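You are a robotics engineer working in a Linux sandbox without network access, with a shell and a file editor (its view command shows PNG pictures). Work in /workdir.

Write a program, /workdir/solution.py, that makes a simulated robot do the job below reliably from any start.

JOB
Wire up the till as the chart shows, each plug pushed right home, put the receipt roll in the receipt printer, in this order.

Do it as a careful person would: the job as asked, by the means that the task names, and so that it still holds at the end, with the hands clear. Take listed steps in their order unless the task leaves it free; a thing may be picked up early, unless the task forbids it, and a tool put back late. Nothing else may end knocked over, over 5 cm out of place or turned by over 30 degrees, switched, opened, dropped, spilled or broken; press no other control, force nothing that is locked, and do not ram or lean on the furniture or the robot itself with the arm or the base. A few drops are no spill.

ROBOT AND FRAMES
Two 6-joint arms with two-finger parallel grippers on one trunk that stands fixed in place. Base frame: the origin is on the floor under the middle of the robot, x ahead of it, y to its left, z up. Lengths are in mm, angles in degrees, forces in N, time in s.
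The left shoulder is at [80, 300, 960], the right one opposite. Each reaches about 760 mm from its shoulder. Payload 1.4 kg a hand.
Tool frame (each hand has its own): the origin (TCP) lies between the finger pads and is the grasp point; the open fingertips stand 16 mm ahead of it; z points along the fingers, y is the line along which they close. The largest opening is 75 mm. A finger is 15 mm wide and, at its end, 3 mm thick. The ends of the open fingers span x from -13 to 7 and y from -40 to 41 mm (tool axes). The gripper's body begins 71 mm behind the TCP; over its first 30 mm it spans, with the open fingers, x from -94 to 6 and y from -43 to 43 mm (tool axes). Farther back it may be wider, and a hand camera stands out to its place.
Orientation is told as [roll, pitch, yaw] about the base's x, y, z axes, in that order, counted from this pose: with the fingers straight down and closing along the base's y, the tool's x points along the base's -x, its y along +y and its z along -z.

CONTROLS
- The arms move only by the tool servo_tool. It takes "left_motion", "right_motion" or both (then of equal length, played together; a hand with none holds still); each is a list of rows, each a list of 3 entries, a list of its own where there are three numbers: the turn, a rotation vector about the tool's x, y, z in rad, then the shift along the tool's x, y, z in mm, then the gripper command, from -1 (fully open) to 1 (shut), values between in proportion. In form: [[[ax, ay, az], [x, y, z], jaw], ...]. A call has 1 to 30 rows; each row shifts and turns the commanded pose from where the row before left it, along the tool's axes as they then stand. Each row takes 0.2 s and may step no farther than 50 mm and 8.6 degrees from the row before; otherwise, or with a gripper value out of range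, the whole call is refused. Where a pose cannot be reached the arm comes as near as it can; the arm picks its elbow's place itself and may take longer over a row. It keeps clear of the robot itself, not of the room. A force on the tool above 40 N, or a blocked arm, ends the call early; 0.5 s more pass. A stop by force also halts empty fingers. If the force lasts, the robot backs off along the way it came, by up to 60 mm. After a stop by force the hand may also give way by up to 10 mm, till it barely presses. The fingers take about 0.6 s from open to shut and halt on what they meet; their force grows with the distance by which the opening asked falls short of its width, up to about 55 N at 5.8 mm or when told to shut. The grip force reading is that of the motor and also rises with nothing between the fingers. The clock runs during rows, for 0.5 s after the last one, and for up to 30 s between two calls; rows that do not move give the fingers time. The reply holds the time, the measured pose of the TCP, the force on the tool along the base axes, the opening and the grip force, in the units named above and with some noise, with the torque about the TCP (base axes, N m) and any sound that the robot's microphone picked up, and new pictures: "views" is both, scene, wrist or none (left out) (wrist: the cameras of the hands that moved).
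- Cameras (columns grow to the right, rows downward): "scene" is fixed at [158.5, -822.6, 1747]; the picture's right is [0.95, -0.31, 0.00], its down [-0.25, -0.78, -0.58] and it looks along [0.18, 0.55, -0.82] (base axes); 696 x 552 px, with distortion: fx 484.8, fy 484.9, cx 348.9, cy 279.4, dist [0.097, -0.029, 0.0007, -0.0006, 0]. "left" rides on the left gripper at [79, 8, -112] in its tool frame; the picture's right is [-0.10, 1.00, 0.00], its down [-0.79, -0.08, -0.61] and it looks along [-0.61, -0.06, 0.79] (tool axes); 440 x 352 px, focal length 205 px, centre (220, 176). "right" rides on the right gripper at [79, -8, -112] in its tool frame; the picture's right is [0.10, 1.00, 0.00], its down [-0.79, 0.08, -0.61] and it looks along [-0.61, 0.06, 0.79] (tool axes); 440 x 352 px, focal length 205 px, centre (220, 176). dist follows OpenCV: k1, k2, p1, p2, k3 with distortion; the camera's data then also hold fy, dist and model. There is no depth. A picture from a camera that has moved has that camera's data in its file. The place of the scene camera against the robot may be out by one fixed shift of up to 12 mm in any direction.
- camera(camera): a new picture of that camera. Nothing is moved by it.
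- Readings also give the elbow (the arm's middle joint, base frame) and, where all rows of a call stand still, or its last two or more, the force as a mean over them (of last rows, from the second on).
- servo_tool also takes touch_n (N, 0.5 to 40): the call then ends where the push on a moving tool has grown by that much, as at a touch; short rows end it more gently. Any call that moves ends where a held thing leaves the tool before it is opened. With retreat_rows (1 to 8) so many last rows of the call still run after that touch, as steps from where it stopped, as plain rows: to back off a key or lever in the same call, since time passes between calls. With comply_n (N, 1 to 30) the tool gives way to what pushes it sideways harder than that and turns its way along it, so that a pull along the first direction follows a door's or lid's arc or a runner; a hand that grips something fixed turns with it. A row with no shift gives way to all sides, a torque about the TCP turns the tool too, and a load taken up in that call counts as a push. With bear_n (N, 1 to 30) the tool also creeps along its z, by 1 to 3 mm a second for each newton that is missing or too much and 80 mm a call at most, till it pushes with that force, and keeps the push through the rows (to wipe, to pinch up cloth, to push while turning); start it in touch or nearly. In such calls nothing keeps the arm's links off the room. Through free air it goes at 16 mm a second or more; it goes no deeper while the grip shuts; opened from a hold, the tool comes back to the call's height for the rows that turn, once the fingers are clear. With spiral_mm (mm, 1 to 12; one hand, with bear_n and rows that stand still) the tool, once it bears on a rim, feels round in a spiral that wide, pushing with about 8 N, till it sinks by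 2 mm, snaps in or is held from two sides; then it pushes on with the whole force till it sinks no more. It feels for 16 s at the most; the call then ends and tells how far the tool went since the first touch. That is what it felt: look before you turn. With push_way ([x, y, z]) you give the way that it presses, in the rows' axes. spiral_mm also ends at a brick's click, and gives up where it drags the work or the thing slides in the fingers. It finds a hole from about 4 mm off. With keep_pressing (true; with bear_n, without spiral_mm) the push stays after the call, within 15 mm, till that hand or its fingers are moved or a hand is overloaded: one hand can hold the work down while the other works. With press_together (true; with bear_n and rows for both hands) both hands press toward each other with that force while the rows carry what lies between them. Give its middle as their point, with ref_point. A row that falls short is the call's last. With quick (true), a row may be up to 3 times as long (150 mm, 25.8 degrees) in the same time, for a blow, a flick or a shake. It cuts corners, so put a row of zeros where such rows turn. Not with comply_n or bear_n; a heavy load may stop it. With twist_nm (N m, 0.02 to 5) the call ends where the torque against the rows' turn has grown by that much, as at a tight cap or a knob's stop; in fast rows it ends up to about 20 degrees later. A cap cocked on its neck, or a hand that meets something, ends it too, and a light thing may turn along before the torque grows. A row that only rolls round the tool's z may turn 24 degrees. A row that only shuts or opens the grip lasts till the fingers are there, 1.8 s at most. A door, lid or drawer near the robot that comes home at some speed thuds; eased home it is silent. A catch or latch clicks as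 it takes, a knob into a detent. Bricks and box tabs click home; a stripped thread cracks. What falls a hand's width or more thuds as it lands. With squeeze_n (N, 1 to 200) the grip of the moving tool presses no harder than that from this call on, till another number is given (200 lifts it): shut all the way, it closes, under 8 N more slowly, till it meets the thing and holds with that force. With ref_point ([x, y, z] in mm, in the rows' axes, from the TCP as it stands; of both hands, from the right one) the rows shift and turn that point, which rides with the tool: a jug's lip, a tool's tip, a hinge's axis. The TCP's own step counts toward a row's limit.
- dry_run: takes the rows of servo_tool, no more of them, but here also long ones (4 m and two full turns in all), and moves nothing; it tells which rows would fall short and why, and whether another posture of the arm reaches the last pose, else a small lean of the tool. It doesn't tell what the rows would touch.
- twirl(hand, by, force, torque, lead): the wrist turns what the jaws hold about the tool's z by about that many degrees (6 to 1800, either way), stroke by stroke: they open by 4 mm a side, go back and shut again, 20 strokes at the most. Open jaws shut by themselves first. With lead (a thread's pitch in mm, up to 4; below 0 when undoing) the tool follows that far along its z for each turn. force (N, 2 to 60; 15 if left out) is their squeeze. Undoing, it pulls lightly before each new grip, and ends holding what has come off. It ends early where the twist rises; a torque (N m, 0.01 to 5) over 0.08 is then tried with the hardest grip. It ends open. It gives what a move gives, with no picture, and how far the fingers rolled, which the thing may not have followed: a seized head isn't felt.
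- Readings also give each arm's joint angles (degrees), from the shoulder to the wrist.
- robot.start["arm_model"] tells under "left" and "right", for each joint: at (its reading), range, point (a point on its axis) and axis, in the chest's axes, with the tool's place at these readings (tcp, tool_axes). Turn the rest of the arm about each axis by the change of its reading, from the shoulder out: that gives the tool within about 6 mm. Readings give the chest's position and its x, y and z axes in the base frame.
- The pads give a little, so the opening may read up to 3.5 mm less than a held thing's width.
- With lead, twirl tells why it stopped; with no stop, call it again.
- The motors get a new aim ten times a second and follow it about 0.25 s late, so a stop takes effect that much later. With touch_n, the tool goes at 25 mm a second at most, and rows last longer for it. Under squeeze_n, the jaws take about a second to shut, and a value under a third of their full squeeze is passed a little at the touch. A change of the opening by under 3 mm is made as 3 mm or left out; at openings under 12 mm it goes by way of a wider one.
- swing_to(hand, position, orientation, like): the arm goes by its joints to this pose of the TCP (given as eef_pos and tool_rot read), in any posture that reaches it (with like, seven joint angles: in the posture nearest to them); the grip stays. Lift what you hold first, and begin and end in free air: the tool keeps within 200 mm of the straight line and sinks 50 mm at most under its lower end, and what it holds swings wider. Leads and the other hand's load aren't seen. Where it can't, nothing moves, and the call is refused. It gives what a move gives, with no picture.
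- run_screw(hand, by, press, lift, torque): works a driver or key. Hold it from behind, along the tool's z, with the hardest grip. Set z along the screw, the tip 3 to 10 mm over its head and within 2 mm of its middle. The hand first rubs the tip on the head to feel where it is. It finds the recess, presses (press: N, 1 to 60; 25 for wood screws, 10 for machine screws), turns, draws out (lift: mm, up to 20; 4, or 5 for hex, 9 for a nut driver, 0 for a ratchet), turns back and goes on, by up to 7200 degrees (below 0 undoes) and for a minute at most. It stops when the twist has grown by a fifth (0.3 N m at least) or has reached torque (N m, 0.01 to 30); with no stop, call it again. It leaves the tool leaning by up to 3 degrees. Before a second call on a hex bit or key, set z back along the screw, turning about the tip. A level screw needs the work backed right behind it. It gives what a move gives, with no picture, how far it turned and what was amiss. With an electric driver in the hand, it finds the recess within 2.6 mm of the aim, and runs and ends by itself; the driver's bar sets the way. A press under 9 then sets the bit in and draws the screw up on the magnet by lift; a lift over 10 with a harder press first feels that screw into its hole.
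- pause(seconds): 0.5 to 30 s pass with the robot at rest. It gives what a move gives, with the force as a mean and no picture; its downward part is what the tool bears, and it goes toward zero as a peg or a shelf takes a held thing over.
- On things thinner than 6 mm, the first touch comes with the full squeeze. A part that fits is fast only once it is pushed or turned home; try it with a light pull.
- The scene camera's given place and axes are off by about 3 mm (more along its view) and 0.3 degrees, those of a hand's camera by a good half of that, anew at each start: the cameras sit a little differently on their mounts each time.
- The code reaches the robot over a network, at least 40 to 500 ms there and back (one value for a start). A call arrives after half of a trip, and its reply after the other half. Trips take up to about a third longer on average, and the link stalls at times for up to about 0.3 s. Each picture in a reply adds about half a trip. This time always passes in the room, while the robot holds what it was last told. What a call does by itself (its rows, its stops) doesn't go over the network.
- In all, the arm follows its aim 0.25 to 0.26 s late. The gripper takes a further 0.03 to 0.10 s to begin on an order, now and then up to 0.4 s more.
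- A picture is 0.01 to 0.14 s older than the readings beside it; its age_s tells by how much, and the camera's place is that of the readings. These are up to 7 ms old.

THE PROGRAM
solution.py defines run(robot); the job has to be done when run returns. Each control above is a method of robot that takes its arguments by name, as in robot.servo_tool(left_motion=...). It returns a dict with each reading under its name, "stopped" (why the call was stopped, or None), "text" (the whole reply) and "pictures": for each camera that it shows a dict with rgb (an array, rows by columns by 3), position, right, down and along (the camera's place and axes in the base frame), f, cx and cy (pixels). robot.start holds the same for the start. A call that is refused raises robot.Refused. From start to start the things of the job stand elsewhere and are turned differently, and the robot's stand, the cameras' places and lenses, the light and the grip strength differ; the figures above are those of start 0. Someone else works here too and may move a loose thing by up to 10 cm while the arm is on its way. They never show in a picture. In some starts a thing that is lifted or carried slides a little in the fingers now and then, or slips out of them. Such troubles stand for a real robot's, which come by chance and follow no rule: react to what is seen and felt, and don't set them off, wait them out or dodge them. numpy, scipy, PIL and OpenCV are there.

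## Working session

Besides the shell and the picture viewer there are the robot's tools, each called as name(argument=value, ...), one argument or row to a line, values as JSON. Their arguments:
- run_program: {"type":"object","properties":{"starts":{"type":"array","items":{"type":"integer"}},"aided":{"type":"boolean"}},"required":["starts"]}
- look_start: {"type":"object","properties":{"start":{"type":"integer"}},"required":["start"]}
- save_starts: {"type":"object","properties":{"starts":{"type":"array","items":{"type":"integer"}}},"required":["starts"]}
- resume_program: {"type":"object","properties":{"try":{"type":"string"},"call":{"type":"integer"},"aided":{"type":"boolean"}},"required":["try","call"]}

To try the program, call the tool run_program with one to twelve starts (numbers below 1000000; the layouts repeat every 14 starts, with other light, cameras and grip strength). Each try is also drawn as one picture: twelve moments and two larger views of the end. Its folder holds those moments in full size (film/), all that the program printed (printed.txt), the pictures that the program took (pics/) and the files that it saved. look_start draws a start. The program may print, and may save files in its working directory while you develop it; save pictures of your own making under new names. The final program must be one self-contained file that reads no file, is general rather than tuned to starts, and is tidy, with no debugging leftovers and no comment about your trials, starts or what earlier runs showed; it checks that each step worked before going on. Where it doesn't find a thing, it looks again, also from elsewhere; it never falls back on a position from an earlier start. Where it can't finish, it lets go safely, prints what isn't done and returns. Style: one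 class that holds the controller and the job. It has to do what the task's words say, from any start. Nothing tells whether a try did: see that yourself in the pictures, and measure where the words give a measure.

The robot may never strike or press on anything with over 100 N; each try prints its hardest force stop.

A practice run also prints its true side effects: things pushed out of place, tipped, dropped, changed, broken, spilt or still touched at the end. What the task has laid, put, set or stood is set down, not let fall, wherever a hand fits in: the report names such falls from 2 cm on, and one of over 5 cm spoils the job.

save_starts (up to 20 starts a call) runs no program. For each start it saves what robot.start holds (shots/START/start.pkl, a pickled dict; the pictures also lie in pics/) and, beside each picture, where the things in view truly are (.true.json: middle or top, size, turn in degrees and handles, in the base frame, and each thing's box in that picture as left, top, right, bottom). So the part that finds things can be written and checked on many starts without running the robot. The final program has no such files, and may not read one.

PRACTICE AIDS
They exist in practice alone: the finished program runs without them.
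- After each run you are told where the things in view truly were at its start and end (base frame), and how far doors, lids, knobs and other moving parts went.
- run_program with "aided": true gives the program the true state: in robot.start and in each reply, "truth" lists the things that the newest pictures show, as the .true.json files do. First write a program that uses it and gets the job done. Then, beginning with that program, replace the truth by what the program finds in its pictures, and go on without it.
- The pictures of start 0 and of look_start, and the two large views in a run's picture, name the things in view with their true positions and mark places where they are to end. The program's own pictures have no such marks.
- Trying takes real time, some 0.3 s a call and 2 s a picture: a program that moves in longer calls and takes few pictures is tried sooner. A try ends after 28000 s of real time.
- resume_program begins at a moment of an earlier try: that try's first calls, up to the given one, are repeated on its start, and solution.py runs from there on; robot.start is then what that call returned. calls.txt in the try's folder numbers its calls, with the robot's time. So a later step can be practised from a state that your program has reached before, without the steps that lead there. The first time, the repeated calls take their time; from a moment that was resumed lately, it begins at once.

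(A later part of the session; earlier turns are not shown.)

run_program(
  starts=[377,378,380,381,382,383,384,385,386,388],
)

```text
start 377: the program ran to its end; ended at 993 s after 357 calls; force stops 1, the hardest at 40 N; side effects: none; picture: runs/076_start377/film.png
truly, at the start (base frame, mm): white lead middle [317.0, 158.0, 743.0]; white plug middle [302.0, -15.0, 746.0], turned 175.0 degrees; white plug middle [332.0, 331.0, 746.0], turned -5.0 degrees; yellow lead middle [469.0, -22.0, 743.0]; yellow plug middle [468.0, -197.0, 747.0], turned 180.0 degrees; yellow plug middle [470.0, 154.0, 747.0], turned 0.0 degrees; red lead middle [463.0, -409.0, 743.0]; red plug middle [432.0, -237.0, 747.0], turned 10.0 degrees; red plug middle [494.0, -582.0, 747.0], turned -170.0 degrees; green lead middle [329.0, -297.0, 743.0]; green plug middle [313.0, -124.0, 745.0], turned 5.0 degrees; green plug middle [344.0, -469.0, 745.0], turned -175.0 degrees; blue lead middle [368.0, -380.0, 743.0]; blue plug middle [368.0, -207.0, 745.0], turned 0.0 degrees; blue plug middle [368.0, -553.0, 745.0], turned 180.0 degrees; receipt roll middle [450.0, 275.0, 769.0], turned 0.0 degrees
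truly, at the end (base frame, mm): white lead middle [413.0, 68.0, 796.0]; white plug middle [479.0, -50.0, 843.0], turned -90.0 degrees; white plug middle [479.0, 185.0, 770.0], turned -89.0 degrees; yellow lead middle [396.0, -6.0, 793.0]; yellow plug middle [480.0, -100.0, 843.0], turned -90.0 degrees; yellow plug middle [479.0, 79.0, 780.0], turned -89.0 degrees; red lead middle [389.0, -172.0, 791.0]; red plug middle [481.0, -210.0, 780.0], turned -90.0 degrees; red plug middle [481.0, -150.0, 843.0], turned -90.0 degrees; green lead middle [398.0, -266.0, 787.0]; green plug middle [479.0, -200.0, 843.0], turned -90.0 degrees; green plug middle [479.0, -355.0, 780.0], turned -90.0 degrees; blue lead middle [414.0, -348.0, 788.0]; blue plug middle [479.0, -250.0, 843.0], turned -90.0 degrees; blue plug middle [479.0, -465.0, 780.0], turned -90.0 degrees; receipt roll middle [551.0, 81.0, 804.0], turned 0.0 degrees
The till is wired up and the roll is in the printer.

start 378: the program ran to its end; ended at 1155 s after 419 calls; force stops 0; side effects: none; picture: runs/076_start378/film.png
truly, at the start (base frame, mm): white lead middle [470.0, 142.0, 744.0]; white plug middle [459.0, -31.0, 746.0], turned 177.0 degrees; white plug middle [472.0, 316.0, 747.0], turned 1.0 degrees; yellow lead middle [490.0, 69.0, 745.0]; yellow plug middle [512.0, -102.0, 747.0], turned -178.0 degrees; yellow plug middle [442.0, 237.0, 748.0], turned 21.0 degrees; red lead middle [463.0, -346.0, 743.0]; red plug middle [449.0, -171.0, 747.0], turned 4.0 degrees; red plug middle [476.0, -521.0, 747.0], turned -176.0 degrees; green lead middle [369.0, -476.0, 743.0]; green plug middle [369.0, -302.0, 745.0], turned 0.0 degrees; green plug middle [369.0, -649.0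, 745.0], turned 180.0 degrees; blue lead middle [521.0, -382.0, 743.0]; blue plug middle [521.0, -208.0, 745.0], turned 0.0 degrees; blue plug middle [521.0, -555.0, 745.0], turned 180.0 degrees; receipt roll middle [500.0, 225.0, 769.0], turned 0.0 degrees
truly, at the end (base frame, mm): white lead middle [464.0, 17.0, 793.0]; white plug middle [529.0, 135.0, 770.0], turned -89.0 degrees; white plug middle [529.0, -100.0, 843.0], turned -90.0 degrees; yellow lead middle [482.0, -68.0, 829.0]; yellow plug middle [530.0, 29.0, 780.0], turned -87.0 degrees; yellow plug middle [530.0, -150.0, 843.0], turned -90.0 degrees; red lead middle [437.0, -226.0, 791.0]; red plug middle [531.0, -200.0, 843.0], turned -90.0 degrees; red plug middle [531.0, -260.0, 780.0], turned -90.0 degrees; green lead middle [449.0, -314.0, 786.0]; green plug middle [528.0, -250.0, 843.0], turned -90.0 degrees; green plug middle [528.0, -405.0, 780.0], turned -90.0 degrees; blue lead middle [463.0, -396.0, 787.0]; blue plug middle [528.0, -300.0, 843.0], turned -90.0 degrees; blue plug middle [528.0, -514.0, 780.0], turned -92.0 degrees; receipt roll middle [604.0, 32.0, 804.0], turned -2.0 degrees
The till is wired up and the roll is in the printer.

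start 380: the program ran to its end; ended at 909 s after 339 calls; force stops 0; side effects: none; picture: runs/076_start380/film.png
truly, at the start (base frame, mm): white lead middle [327.0, 206.0, 743.0]; white plug middle [347.0, 33.0, 746.0], turned -173.0 degrees; white plug middle [307.0, 378.0, 746.0], turned 7.0 degrees; yellow lead middle [419.0, 111.0, 743.0]; yellow plug middle [445.0, -62.0, 747.0], turned -171.0 degrees; yellow plug middle [393.0, 285.0, 747.0], turned 8.0 degrees; red lead middle [469.0, -342.0, 743.0]; red plug middle [459.0, -167.0, 747.0], turned 3.0 degrees; red plug middle [479.0, -517.0, 747.0], turned -177.0 degrees; green lead middle [313.0, -277.0, 743.0]; green plug middle [310.0, -103.0, 745.0], turned 1.0 degrees; green plug middle [316.0, -450.0, 745.0], turned -179.0 degrees; blue lead middle [415.0, -340.0, 743.0]; blue plug middle [393.0, -168.0, 745.0], turned 7.0 degrees; blue plug middle [437.0, -512.0, 745.0], turned -173.0 degrees; receipt roll middle [450.0, 325.0, 769.0], turned 0.0 degrees
truly, at the end (base frame, mm): white lead middle [412.0, 118.0, 798.0]; white plug middle [479.0, 0.0, 843.0], turned -90.0 degrees; white plug middle [479.0, 235.0, 770.0], turned -90.0 degrees; yellow lead middle [397.0, 46.0, 795.0]; yellow plug middle [480.0, -50.0, 843.0], turned -90.0 degrees; yellow plug middle [481.0, 130.0, 780.0], turned -90.0 degrees; red lead middle [389.0, -121.0, 792.0]; red plug middle [481.0, -160.0, 780.0], turned -90.0 degrees; red plug middle [481.0, -100.0, 843.0], turned -90.0 degrees; green lead middle [396.0, -219.0, 788.0]; green plug middle [478.0, -150.0, 843.0], turned -90.0 degrees; green plug middle [478.0, -305.0, 780.0], turned -90.0 degrees; blue lead middle [414.0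, -298.0, 787.0]; blue plug middle [478.0, -200.0, 843.0], turned -90.0 degrees; blue plug middle [479.0, -415.0, 780.0], turned -90.0 degrees; receipt roll middle [550.0, 129.0, 804.0], turned 0.0 degrees
The till is wired up and the roll is in the printer.

start 381: the program ran to its end; ended at 2288 s after 727 calls; force stops 0; side effects: none; picture: runs/076_start381/film.png
truly, at the start (base frame, mm): white lead middle [395.0, 59.0, 743.0]; white plug middle [404.0, -112.0, 746.0], turned 177.0 degrees; white plug middle [395.0, 229.0, 747.0], turned -9.0 degrees; yellow lead middle [382.0, 196.0, 743.0]; yellow plug middle [390.0, 20.0, 748.0], turned -179.0 degrees; yellow plug middle [357.0, 371.0, 747.0], turned 10.0 degrees; red lead middle [443.0, -370.0, 743.0]; red plug middle [447.0, -195.0, 747.0], turned -1.0 degrees; red plug middle [439.0, -546.0, 747.0], turned 179.0 degrees; green lead middle [310.0, -366.0, 743.0]; green plug middle [325.0, -194.0, 745.0], turned -5.0 degrees; green plug middle [294.0, -539.0, 745.0], turned 175.0 degrees; blue lead middle [350.0, -282.0, 743.0]; blue plug middle [320.0, -110.0, 745.0], turned 5.0 degrees; blue plug middle [350.0, -455.0, 745.0], turned -175.0 degrees; receipt roll middle [450.0, 325.0, 769.0], turned 0.0 degrees
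truly, at the end (base frame, mm): white lead middle [414.0, 120.0, 803.0]; white plug middle [479.0, 0.0, 843.0], turned -90.0 degrees; white plug middle [479.0, 235.0, 770.0], turned -88.0 degrees; yellow lead middle [406.0, 74.0, 756.0]; yellow plug middle [448.0, -37.0, 747.0], turned -41.0 degrees; yellow plug middle [481.0, 130.0, 780.0], turned -90.0 degrees; red lead middle [387.0, -122.0, 791.0]; red plug middle [481.0, -100.0, 843.0], turned -90.0 degrees; red plug middle [480.0, -160.0, 779.0], turned -90.0 degrees; green lead middle [398.0, -216.0, 787.0]; green plug middle [479.0, -150.0, 843.0], turned -90.0 degrees; green plug middle [479.0, -305.0, 780.0], turned -90.0 degrees; blue lead middle [407.0, -302.0, 793.0]; blue plug middle [479.0, -200.0, 843.0], turned -90.0 degrees; blue plug middle [478.0, -415.0, 780.0], turned -90.0 degrees; receipt roll middle [450.0, 325.0, 769.0], turned 0.0 degrees
Setback: the fingers missed a yellow plug.
Setback: a yellow plug lies tipped.
Setback: a yellow plug lies tipped.
Setback: a yellow plug has moved.
Setback: a yellow plug has moved.
Setback: the fingers missed a white plug.
Setback: a white plug is not where it was.
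Setback: a white plug is not where it was.
Setback: a red plug lies tipped.
Not done: the till PRINTER socket lacks its plug; the roll is not in the printer.

start 382: the program ran to its end; ended at 1068 s after 366 calls; force stops 0; side effects: none; picture: runs/076_start382/film.png
truly, at the start (base frame, mm): white lead middle [378.0, 143.0, 743.0]; white plug middle [376.0, -31.0, 746.0], turned 179.0 degrees; white plug middle [380.0, 317.0, 746.0], turned -1.0 degrees; yellow lead middle [530.0, 190.0, 743.0]; yellow plug middle [511.0, 13.0, 747.0], turned 178.0 degrees; yellow plug middle [523.0, 363.0, 747.0], turned -2.0 degrees; red lead middle [495.0, -411.0, 743.0]; red plug middle [512.0, -237.0, 747.0], turned -6.0 degrees; red plug middle [478.0, -586.0, 747.0], turned 174.0 degrees; green lead middle [358.0, -284.0, 743.0]; green plug middle [352.0, -110.0, 745.0], turned 2.0 degrees; green plug middle [364.0, -457.0, 745.0], turned -178.0 degrees; blue lead middle [435.0, -314.0, 743.0]; blue plug middle [440.0, -140.0, 745.0], turned -2.0 degrees; blue plug middle [430.0, -487.0, 745.0], turned 178.0 degrees; receipt roll middle [500.0, 275.0, 769.0], turned 0.0 degrees
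truly, at the end (base frame, mm): white lead middle [461.0, 69.0, 798.0]; white plug middle [527.0, -49.0, 843.0], turned -91.0 degrees; yellow lead middle [488.0, -21.0, 826.0]; yellow plug middle [530.0, -99.0, 843.0], turned -92.0 degrees; yellow plug middle [530.0, 80.0, 780.0], turned -90.0 degrees; red lead middle [437.0, -177.0, 792.0]; red plug middle [531.0, -150.0, 843.0], turned -90.0 degrees; red plug middle [531.0, -210.0, 780.0], turned -90.0 degrees; green lead middle [447.0, -266.0, 787.0]; green plug middle [529.0, -200.0, 843.0], turned -90.0 degrees; green plug middle [528.0, -355.0, 780.0], turned -90.0 degrees; blue lead middle [464.0, -347.0, 788.0]; blue plug middle [529.0, -250.0, 843.0], turned -90.0 degrees; blue plug middle [529.0, -465.0, 780.0], turned -90.0 degrees; receipt roll middle [602.0, 81.0, 804.0], turned 0.0 degrees; receipt printer top [600.0, 80.0, 780.0], turned -90.0 degrees
The till is wired up and the roll is in the printer.

start 383: the program ran to its end; ended at 1113 s after 421 calls; force stops 0; side effects: none; picture: runs/076_start383/film.png
truly, at the start (base frame, mm): white lead middle [315.0, 7.0, 743.0]; white plug middle [318.0, -167.0, 746.0], turned -179.0 degrees; white plug middle [311.0, 181.0, 746.0], turned 1.0 degrees; yellow lead middle [408.0, 86.0, 743.0]; yellow plug middle [438.0, -87.0, 747.0], turned -170.0 degrees; yellow plug middle [379.0, 259.0, 747.0], turned 10.0 degrees; red lead middle [429.0, -407.0, 744.0]; red plug middle [400.0, -234.0, 747.0], turned 9.0 degrees; red plug middle [454.0, -580.0, 747.0], turned -174.0 degrees; green lead middle [309.0, -409.0, 743.0]; green plug middle [296.0, -236.0, 745.0], turned 4.0 degrees; green plug middle [322.0, -582.0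, 745.0], turned -176.0 degrees; blue lead middle [433.0, -424.0, 743.0]; blue plug middle [464.0, -253.0, 745.0], turned -10.0 degrees; blue plug middle [401.0, -594.0, 745.0], turned 169.0 degrees; receipt roll middle [450.0, 225.0, 769.0], turned 0.0 degrees
truly, at the end (base frame, mm): white lead middle [413.0, 18.0, 796.0]; white plug middle [479.0, -100.0, 843.0], turned -90.0 degrees; white plug middle [479.0, 135.0, 770.0], turned -91.0 degrees; yellow lead middle [398.0, -54.0, 794.0]; yellow plug middle [481.0, 30.0, 780.0], turned -90.0 degrees; yellow plug middle [480.0, -150.0, 843.0], turned -90.0 degrees; red lead middle [387.0, -222.0, 793.0]; red plug middle [480.0, -200.0, 843.0], turned -90.0 degrees; red plug middle [481.0, -260.0, 780.0], turned -90.0 degrees; green lead middle [398.0, -316.0, 787.0]; green plug middle [478.0, -250.0, 843.0], turned -90.0 degrees; green plug middle [478.0, -405.0, 780.0], turned -90.0 degrees; blue lead middle [413.0, -398.0, 787.0]; blue plug middle [478.0, -300.0, 843.0], turned -90.0 degrees; blue plug middle [478.0, -515.0, 780.0], turned -90.0 degrees; receipt roll middle [551.0, 34.0, 804.0], turned -1.0 degrees
The till is wired up and the roll is in the printer.

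start 384: the program ran to its end; ended at 998 s after 363 calls; force stops 0; side effects: none; picture: runs/076_start384/film.png
truly, at the start (base frame, mm): white lead middle [414.0, 64.0, 743.0]; white plug middle [434.0, -109.0, 746.0], turned -173.0 degrees; white plug middle [394.0, 236.0, 746.0], turned 7.0 degrees; yellow lead middle [457.0, -13.0, 743.0]; yellow plug middle [456.0, -188.0, 747.0], turned 180.0 degrees; yellow plug middle [459.0, 163.0, 747.0], turned -1.0 degrees; red lead middle [425.0, -375.0, 743.0]; red plug middle [406.0, -202.0, 747.0], turned 5.0 degrees; red plug middle [444.0, -548.0, 747.0], turned -175.0 degrees; green lead middle [350.0, -300.0, 743.0]; green plug middle [353.0, -127.0, 745.0], turned -1.0 degrees; green plug middle [347.0, -474.0, 745.0], turned 179.0 degrees; blue lead middle [416.0, -447.0, 744.0]; blue plug middle [447.0, -276.0, 746.0], turned -12.0 degrees; receipt roll middle [450.0, 275.0, 769.0], turned 0.0 degrees; receipt printer top [550.0, 80.0, 780.0], turned -90.0 degrees
truly, at the end (base frame, mm): white lead middle [412.0, 68.0, 797.0]; white plug middle [479.0, -50.0, 842.0], turned -90.0 degrees; white plug middle [479.0, 185.0, 770.0], turned -90.0 degrees; yellow lead middle [397.0, -5.0, 793.0]; yellow plug middle [480.0, -100.0, 843.0], turned -90.0 degrees; yellow plug middle [480.0, 80.0, 780.0], turned -90.0 degrees; red lead middle [388.0, -173.0, 793.0]; red plug middle [481.0, -210.0, 780.0], turned -90.0 degrees; red plug middle [481.0, -150.0, 843.0], turned -90.0 degrees; green lead middle [399.0, -265.0, 786.0]; green plug middle [479.0, -200.0, 843.0], turned -90.0 degrees; green plug middle [478.0, -355.0, 780.0], turned -90.0 degrees; blue lead middle [413.0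, -348.0, 788.0]; blue plug middle [478.0, -250.0, 843.0], turned -90.0 degrees; blue plug middle [479.0, -465.0, 780.0], turned -90.0 degrees; receipt roll middle [551.0, 79.0, 804.0], turned 0.0 degrees
The till is wired up and the roll is in the printer.

start 385: the program ran to its end; ended at 954 s after 359 calls; force stops 0; side effects: none; picture: runs/076_start385/film.png
truly, at the start (base frame, mm): white lead middle [333.0, 107.0, 743.0]; white plug middle [322.0, -65.0, 746.0], turned -180.0 degrees; white plug middle [382.0, 268.0, 746.0], turned -26.0 degrees; yellow lead middle [372.0, 9.0, 743.0]; yellow plug middle [368.0, -165.0, 747.0], turned -180.0 degrees; yellow plug middle [397.0, 180.0, 747.0], turned -15.0 degrees; red lead middle [444.0, -424.0, 743.0]; red plug middle [428.0, -249.0, 747.0], turned 6.0 degrees; red plug middle [462.0, -598.0, 747.0], turned -174.0 degrees; green lead middle [303.0, -464.0, 743.0]; green plug middle [288.0, -291.0, 745.0], turned 5.0 degrees; green plug middle [318.0, -637.0, 745.0], turned -175.0 degrees; blue lead middle [330.0, -391.0, 743.0]; blue plug middle [301.0, -220.0, 745.0], turned 10.0 degrees; blue plug middle [358.0, -562.0, 745.0], turned -170.0 degrees; receipt roll middle [450.0, 225.0, 769.0], turned 0.0 degrees
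truly, at the end (base frame, mm): white lead middle [412.0, 18.0, 796.0]; white plug middle [479.0, -100.0, 843.0], turned -90.0 degrees; yellow lead middle [399.0, -56.0, 791.0]; yellow plug middle [481.0, -150.0, 843.0], turned -90.0 degrees; yellow plug middle [481.0, 30.0, 780.0], turned -90.0 degrees; red lead middle [389.0, -220.0, 793.0]; red plug middle [481.0, -260.0, 780.0], turned -90.0 degrees; red plug middle [481.0, -200.0, 843.0], turned -90.0 degrees; green lead middle [399.0, -314.0, 786.0]; green plug middle [478.0, -250.0, 843.0], turned -90.0 degrees; green plug middle [479.0, -405.0, 780.0], turned -90.0 degrees; blue lead middle [412.0, -399.0, 788.0]; blue plug middle [478.0, -300.0, 843.0], turned -90.0 degrees; blue plug middle [479.0, -515.0, 780.0], turned -90.0 degrees; receipt roll middle [549.0, 30.0, 804.0], turned 0.0 degrees; receipt printer top [550.0, 30.0, 780.0], turned -90.0 degrees
The till is wired up and the roll is in the printer.

start 386: the program ran to its end; ended at 950 s after 334 calls; force stops 0; side effects: none; picture: runs/076_start386/film.png
truly, at the start (base frame, mm): white lead middle [306.0, 188.0, 743.0]; white plug middle [312.0, 15.0, 746.0], turned -178.0 degrees; white plug middle [301.0, 362.0, 746.0], turned 2.0 degrees; yellow lead middle [376.0, 136.0, 743.0]; yellow plug middle [365.0, -39.0, 747.0], turned 176.0 degrees; yellow plug middle [388.0, 311.0, 747.0], turned -4.0 degrees; red lead middle [458.0, -291.0, 743.0]; red plug middle [450.0, -116.0, 747.0], turned 3.0 degrees; red plug middle [467.0, -466.0, 747.0], turned -177.0 degrees; green lead middle [309.0, -271.0, 743.0]; green plug middle [299.0, -97.0, 745.0], turned 3.0 degrees; green plug middle [319.0, -444.0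, 745.0], turned -177.0 degrees; blue lead middle [372.0, -287.0, 743.0]; blue plug middle [360.0, -114.0, 745.0], turned 4.0 degrees; blue plug middle [383.0, -460.0, 745.0], turned -176.0 degrees; receipt roll middle [450.0, 325.0, 769.0], turned 0.0 degrees
truly, at the end (base frame, mm): white lead middle [413.0, 118.0, 795.0]; white plug middle [479.0, 0.0, 843.0], turned -90.0 degrees; white plug middle [479.0, 235.0, 770.0], turned -90.0 degrees; yellow lead middle [397.0, 45.0, 794.0]; yellow plug middle [480.0, -50.0, 843.0], turned -90.0 degrees; yellow plug middle [481.0, 130.0, 780.0], turned -90.0 degrees; red lead middle [388.0, -116.0, 794.0]; red plug middle [481.0, -100.0, 843.0], turned -90.0 degrees; red plug middle [481.0, -160.0, 780.0], turned -90.0 degrees; green lead middle [397.0, -217.0, 787.0]; green plug middle [479.0, -150.0, 843.0], turned -90.0 degrees; green plug middle [478.0, -305.0, 780.0], turned -90.0 degrees; blue lead middle [413.0, -298.0, 789.0]; blue plug middle [479.0, -200.0, 843.0], turned -90.0 degrees; blue plug middle [479.0, -415.0, 780.0], turned -90.0 degrees; receipt roll middle [551.0, 129.0, 804.0], turned 0.0 degrees
The till is wired up and the roll is in the printer.

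start 388: the program ran to its end; ended at 1132 s after 413 calls; force stops 0; side effects: none; picture: runs/076_start388/film.png
truly, at the start (base frame, mm): white lead middle [354.0, 120.0, 743.0]; white plug middle [343.0, -53.0, 746.0], turned 177.0 degrees; white plug middle [364.0, 293.0, 746.0], turned -3.0 degrees; yellow lead middle [448.0, 162.0, 743.0]; yellow plug middle [486.0, -9.0, 747.0], turned -168.0 degrees; yellow plug middle [411.0, 333.0, 747.0], turned 12.0 degrees; red lead middle [515.0, -411.0, 743.0]; red plug middle [487.0, -238.0, 747.0], turned 9.0 degrees; red plug middle [544.0, -584.0, 747.0], turned -171.0 degrees; green lead middle [355.0, -384.0, 743.0]; green plug middle [369.0, -211.0, 745.0], turned -5.0 degrees; green plug middle [340.0, -557.0, 745.0], turned 175.0 degrees; blue lead middle [448.0, -309.0, 743.0]; blue plug middle [486.0, -140.0, 745.0], turned -12.0 degrees; blue plug middle [411.0, -478.0, 745.0], turned 168.0 degrees; receipt roll middle [500.0, 275.0, 769.0], turned 0.0 degrees
truly, at the end (base frame, mm): white lead middle [462.0, 68.0, 798.0]; white plug middle [529.0, -50.0, 843.0], turned -90.0 degrees; white plug middle [529.0, 185.0, 770.0], turned -89.0 degrees; yellow lead middle [449.0, -6.0, 789.0]; yellow plug middle [531.0, -100.0, 843.0], turned -90.0 degrees; yellow plug middle [531.0, 80.0, 780.0], turned -90.0 degrees; red lead middle [439.0, -172.0, 793.0]; red plug middle [531.0, -210.0, 780.0], turned -90.0 degrees; red plug middle [531.0, -150.0, 843.0], turned -90.0 degrees; green lead middle [450.0, -263.0, 787.0]; green plug middle [528.0, -200.0, 844.0], turned -90.0 degrees; green plug middle [528.0, -355.0, 780.0], turned -90.0 degrees; blue lead middle [464.0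, -348.0, 788.0]; blue plug middle [529.0, -250.0, 843.0], turned -90.0 degrees; blue plug middle [529.0, -465.0, 780.0], turned -90.0 degrees; receipt roll middle [600.0, 80.0, 804.0], turned 0.0 degrees
The till is wired up and the roll is in the printer.
```

View /workdir/runs/076_start381/film.png

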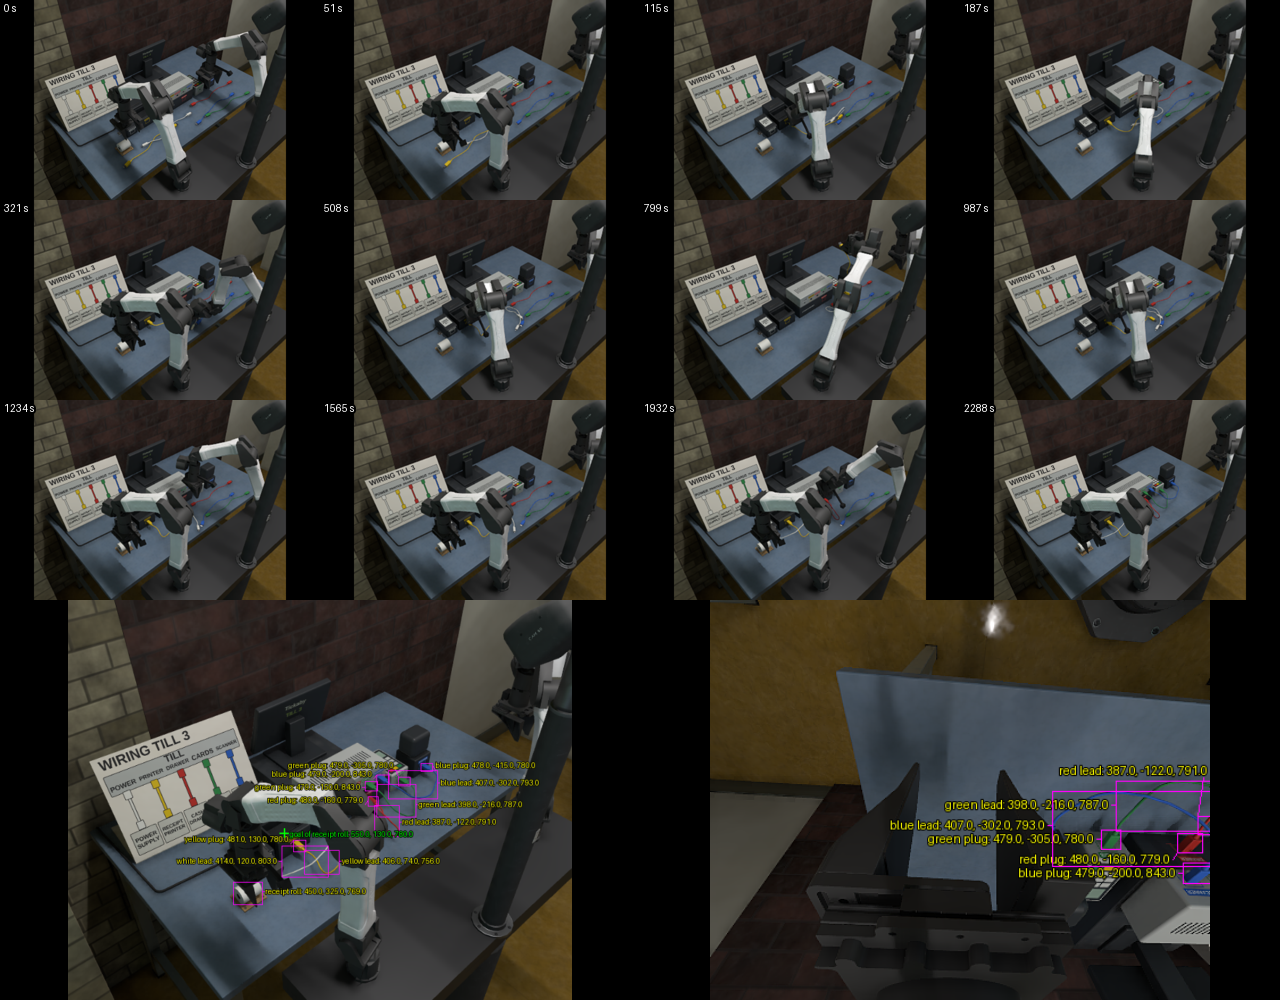

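```bash
cd /workdir && cmp solution.py runs/076_start388/solution.py && echo same-as-tested; grep -c -E "open\(|imwrite|pickle|truth|dbg" solution.py
```

```text
same-as-tested
0
```

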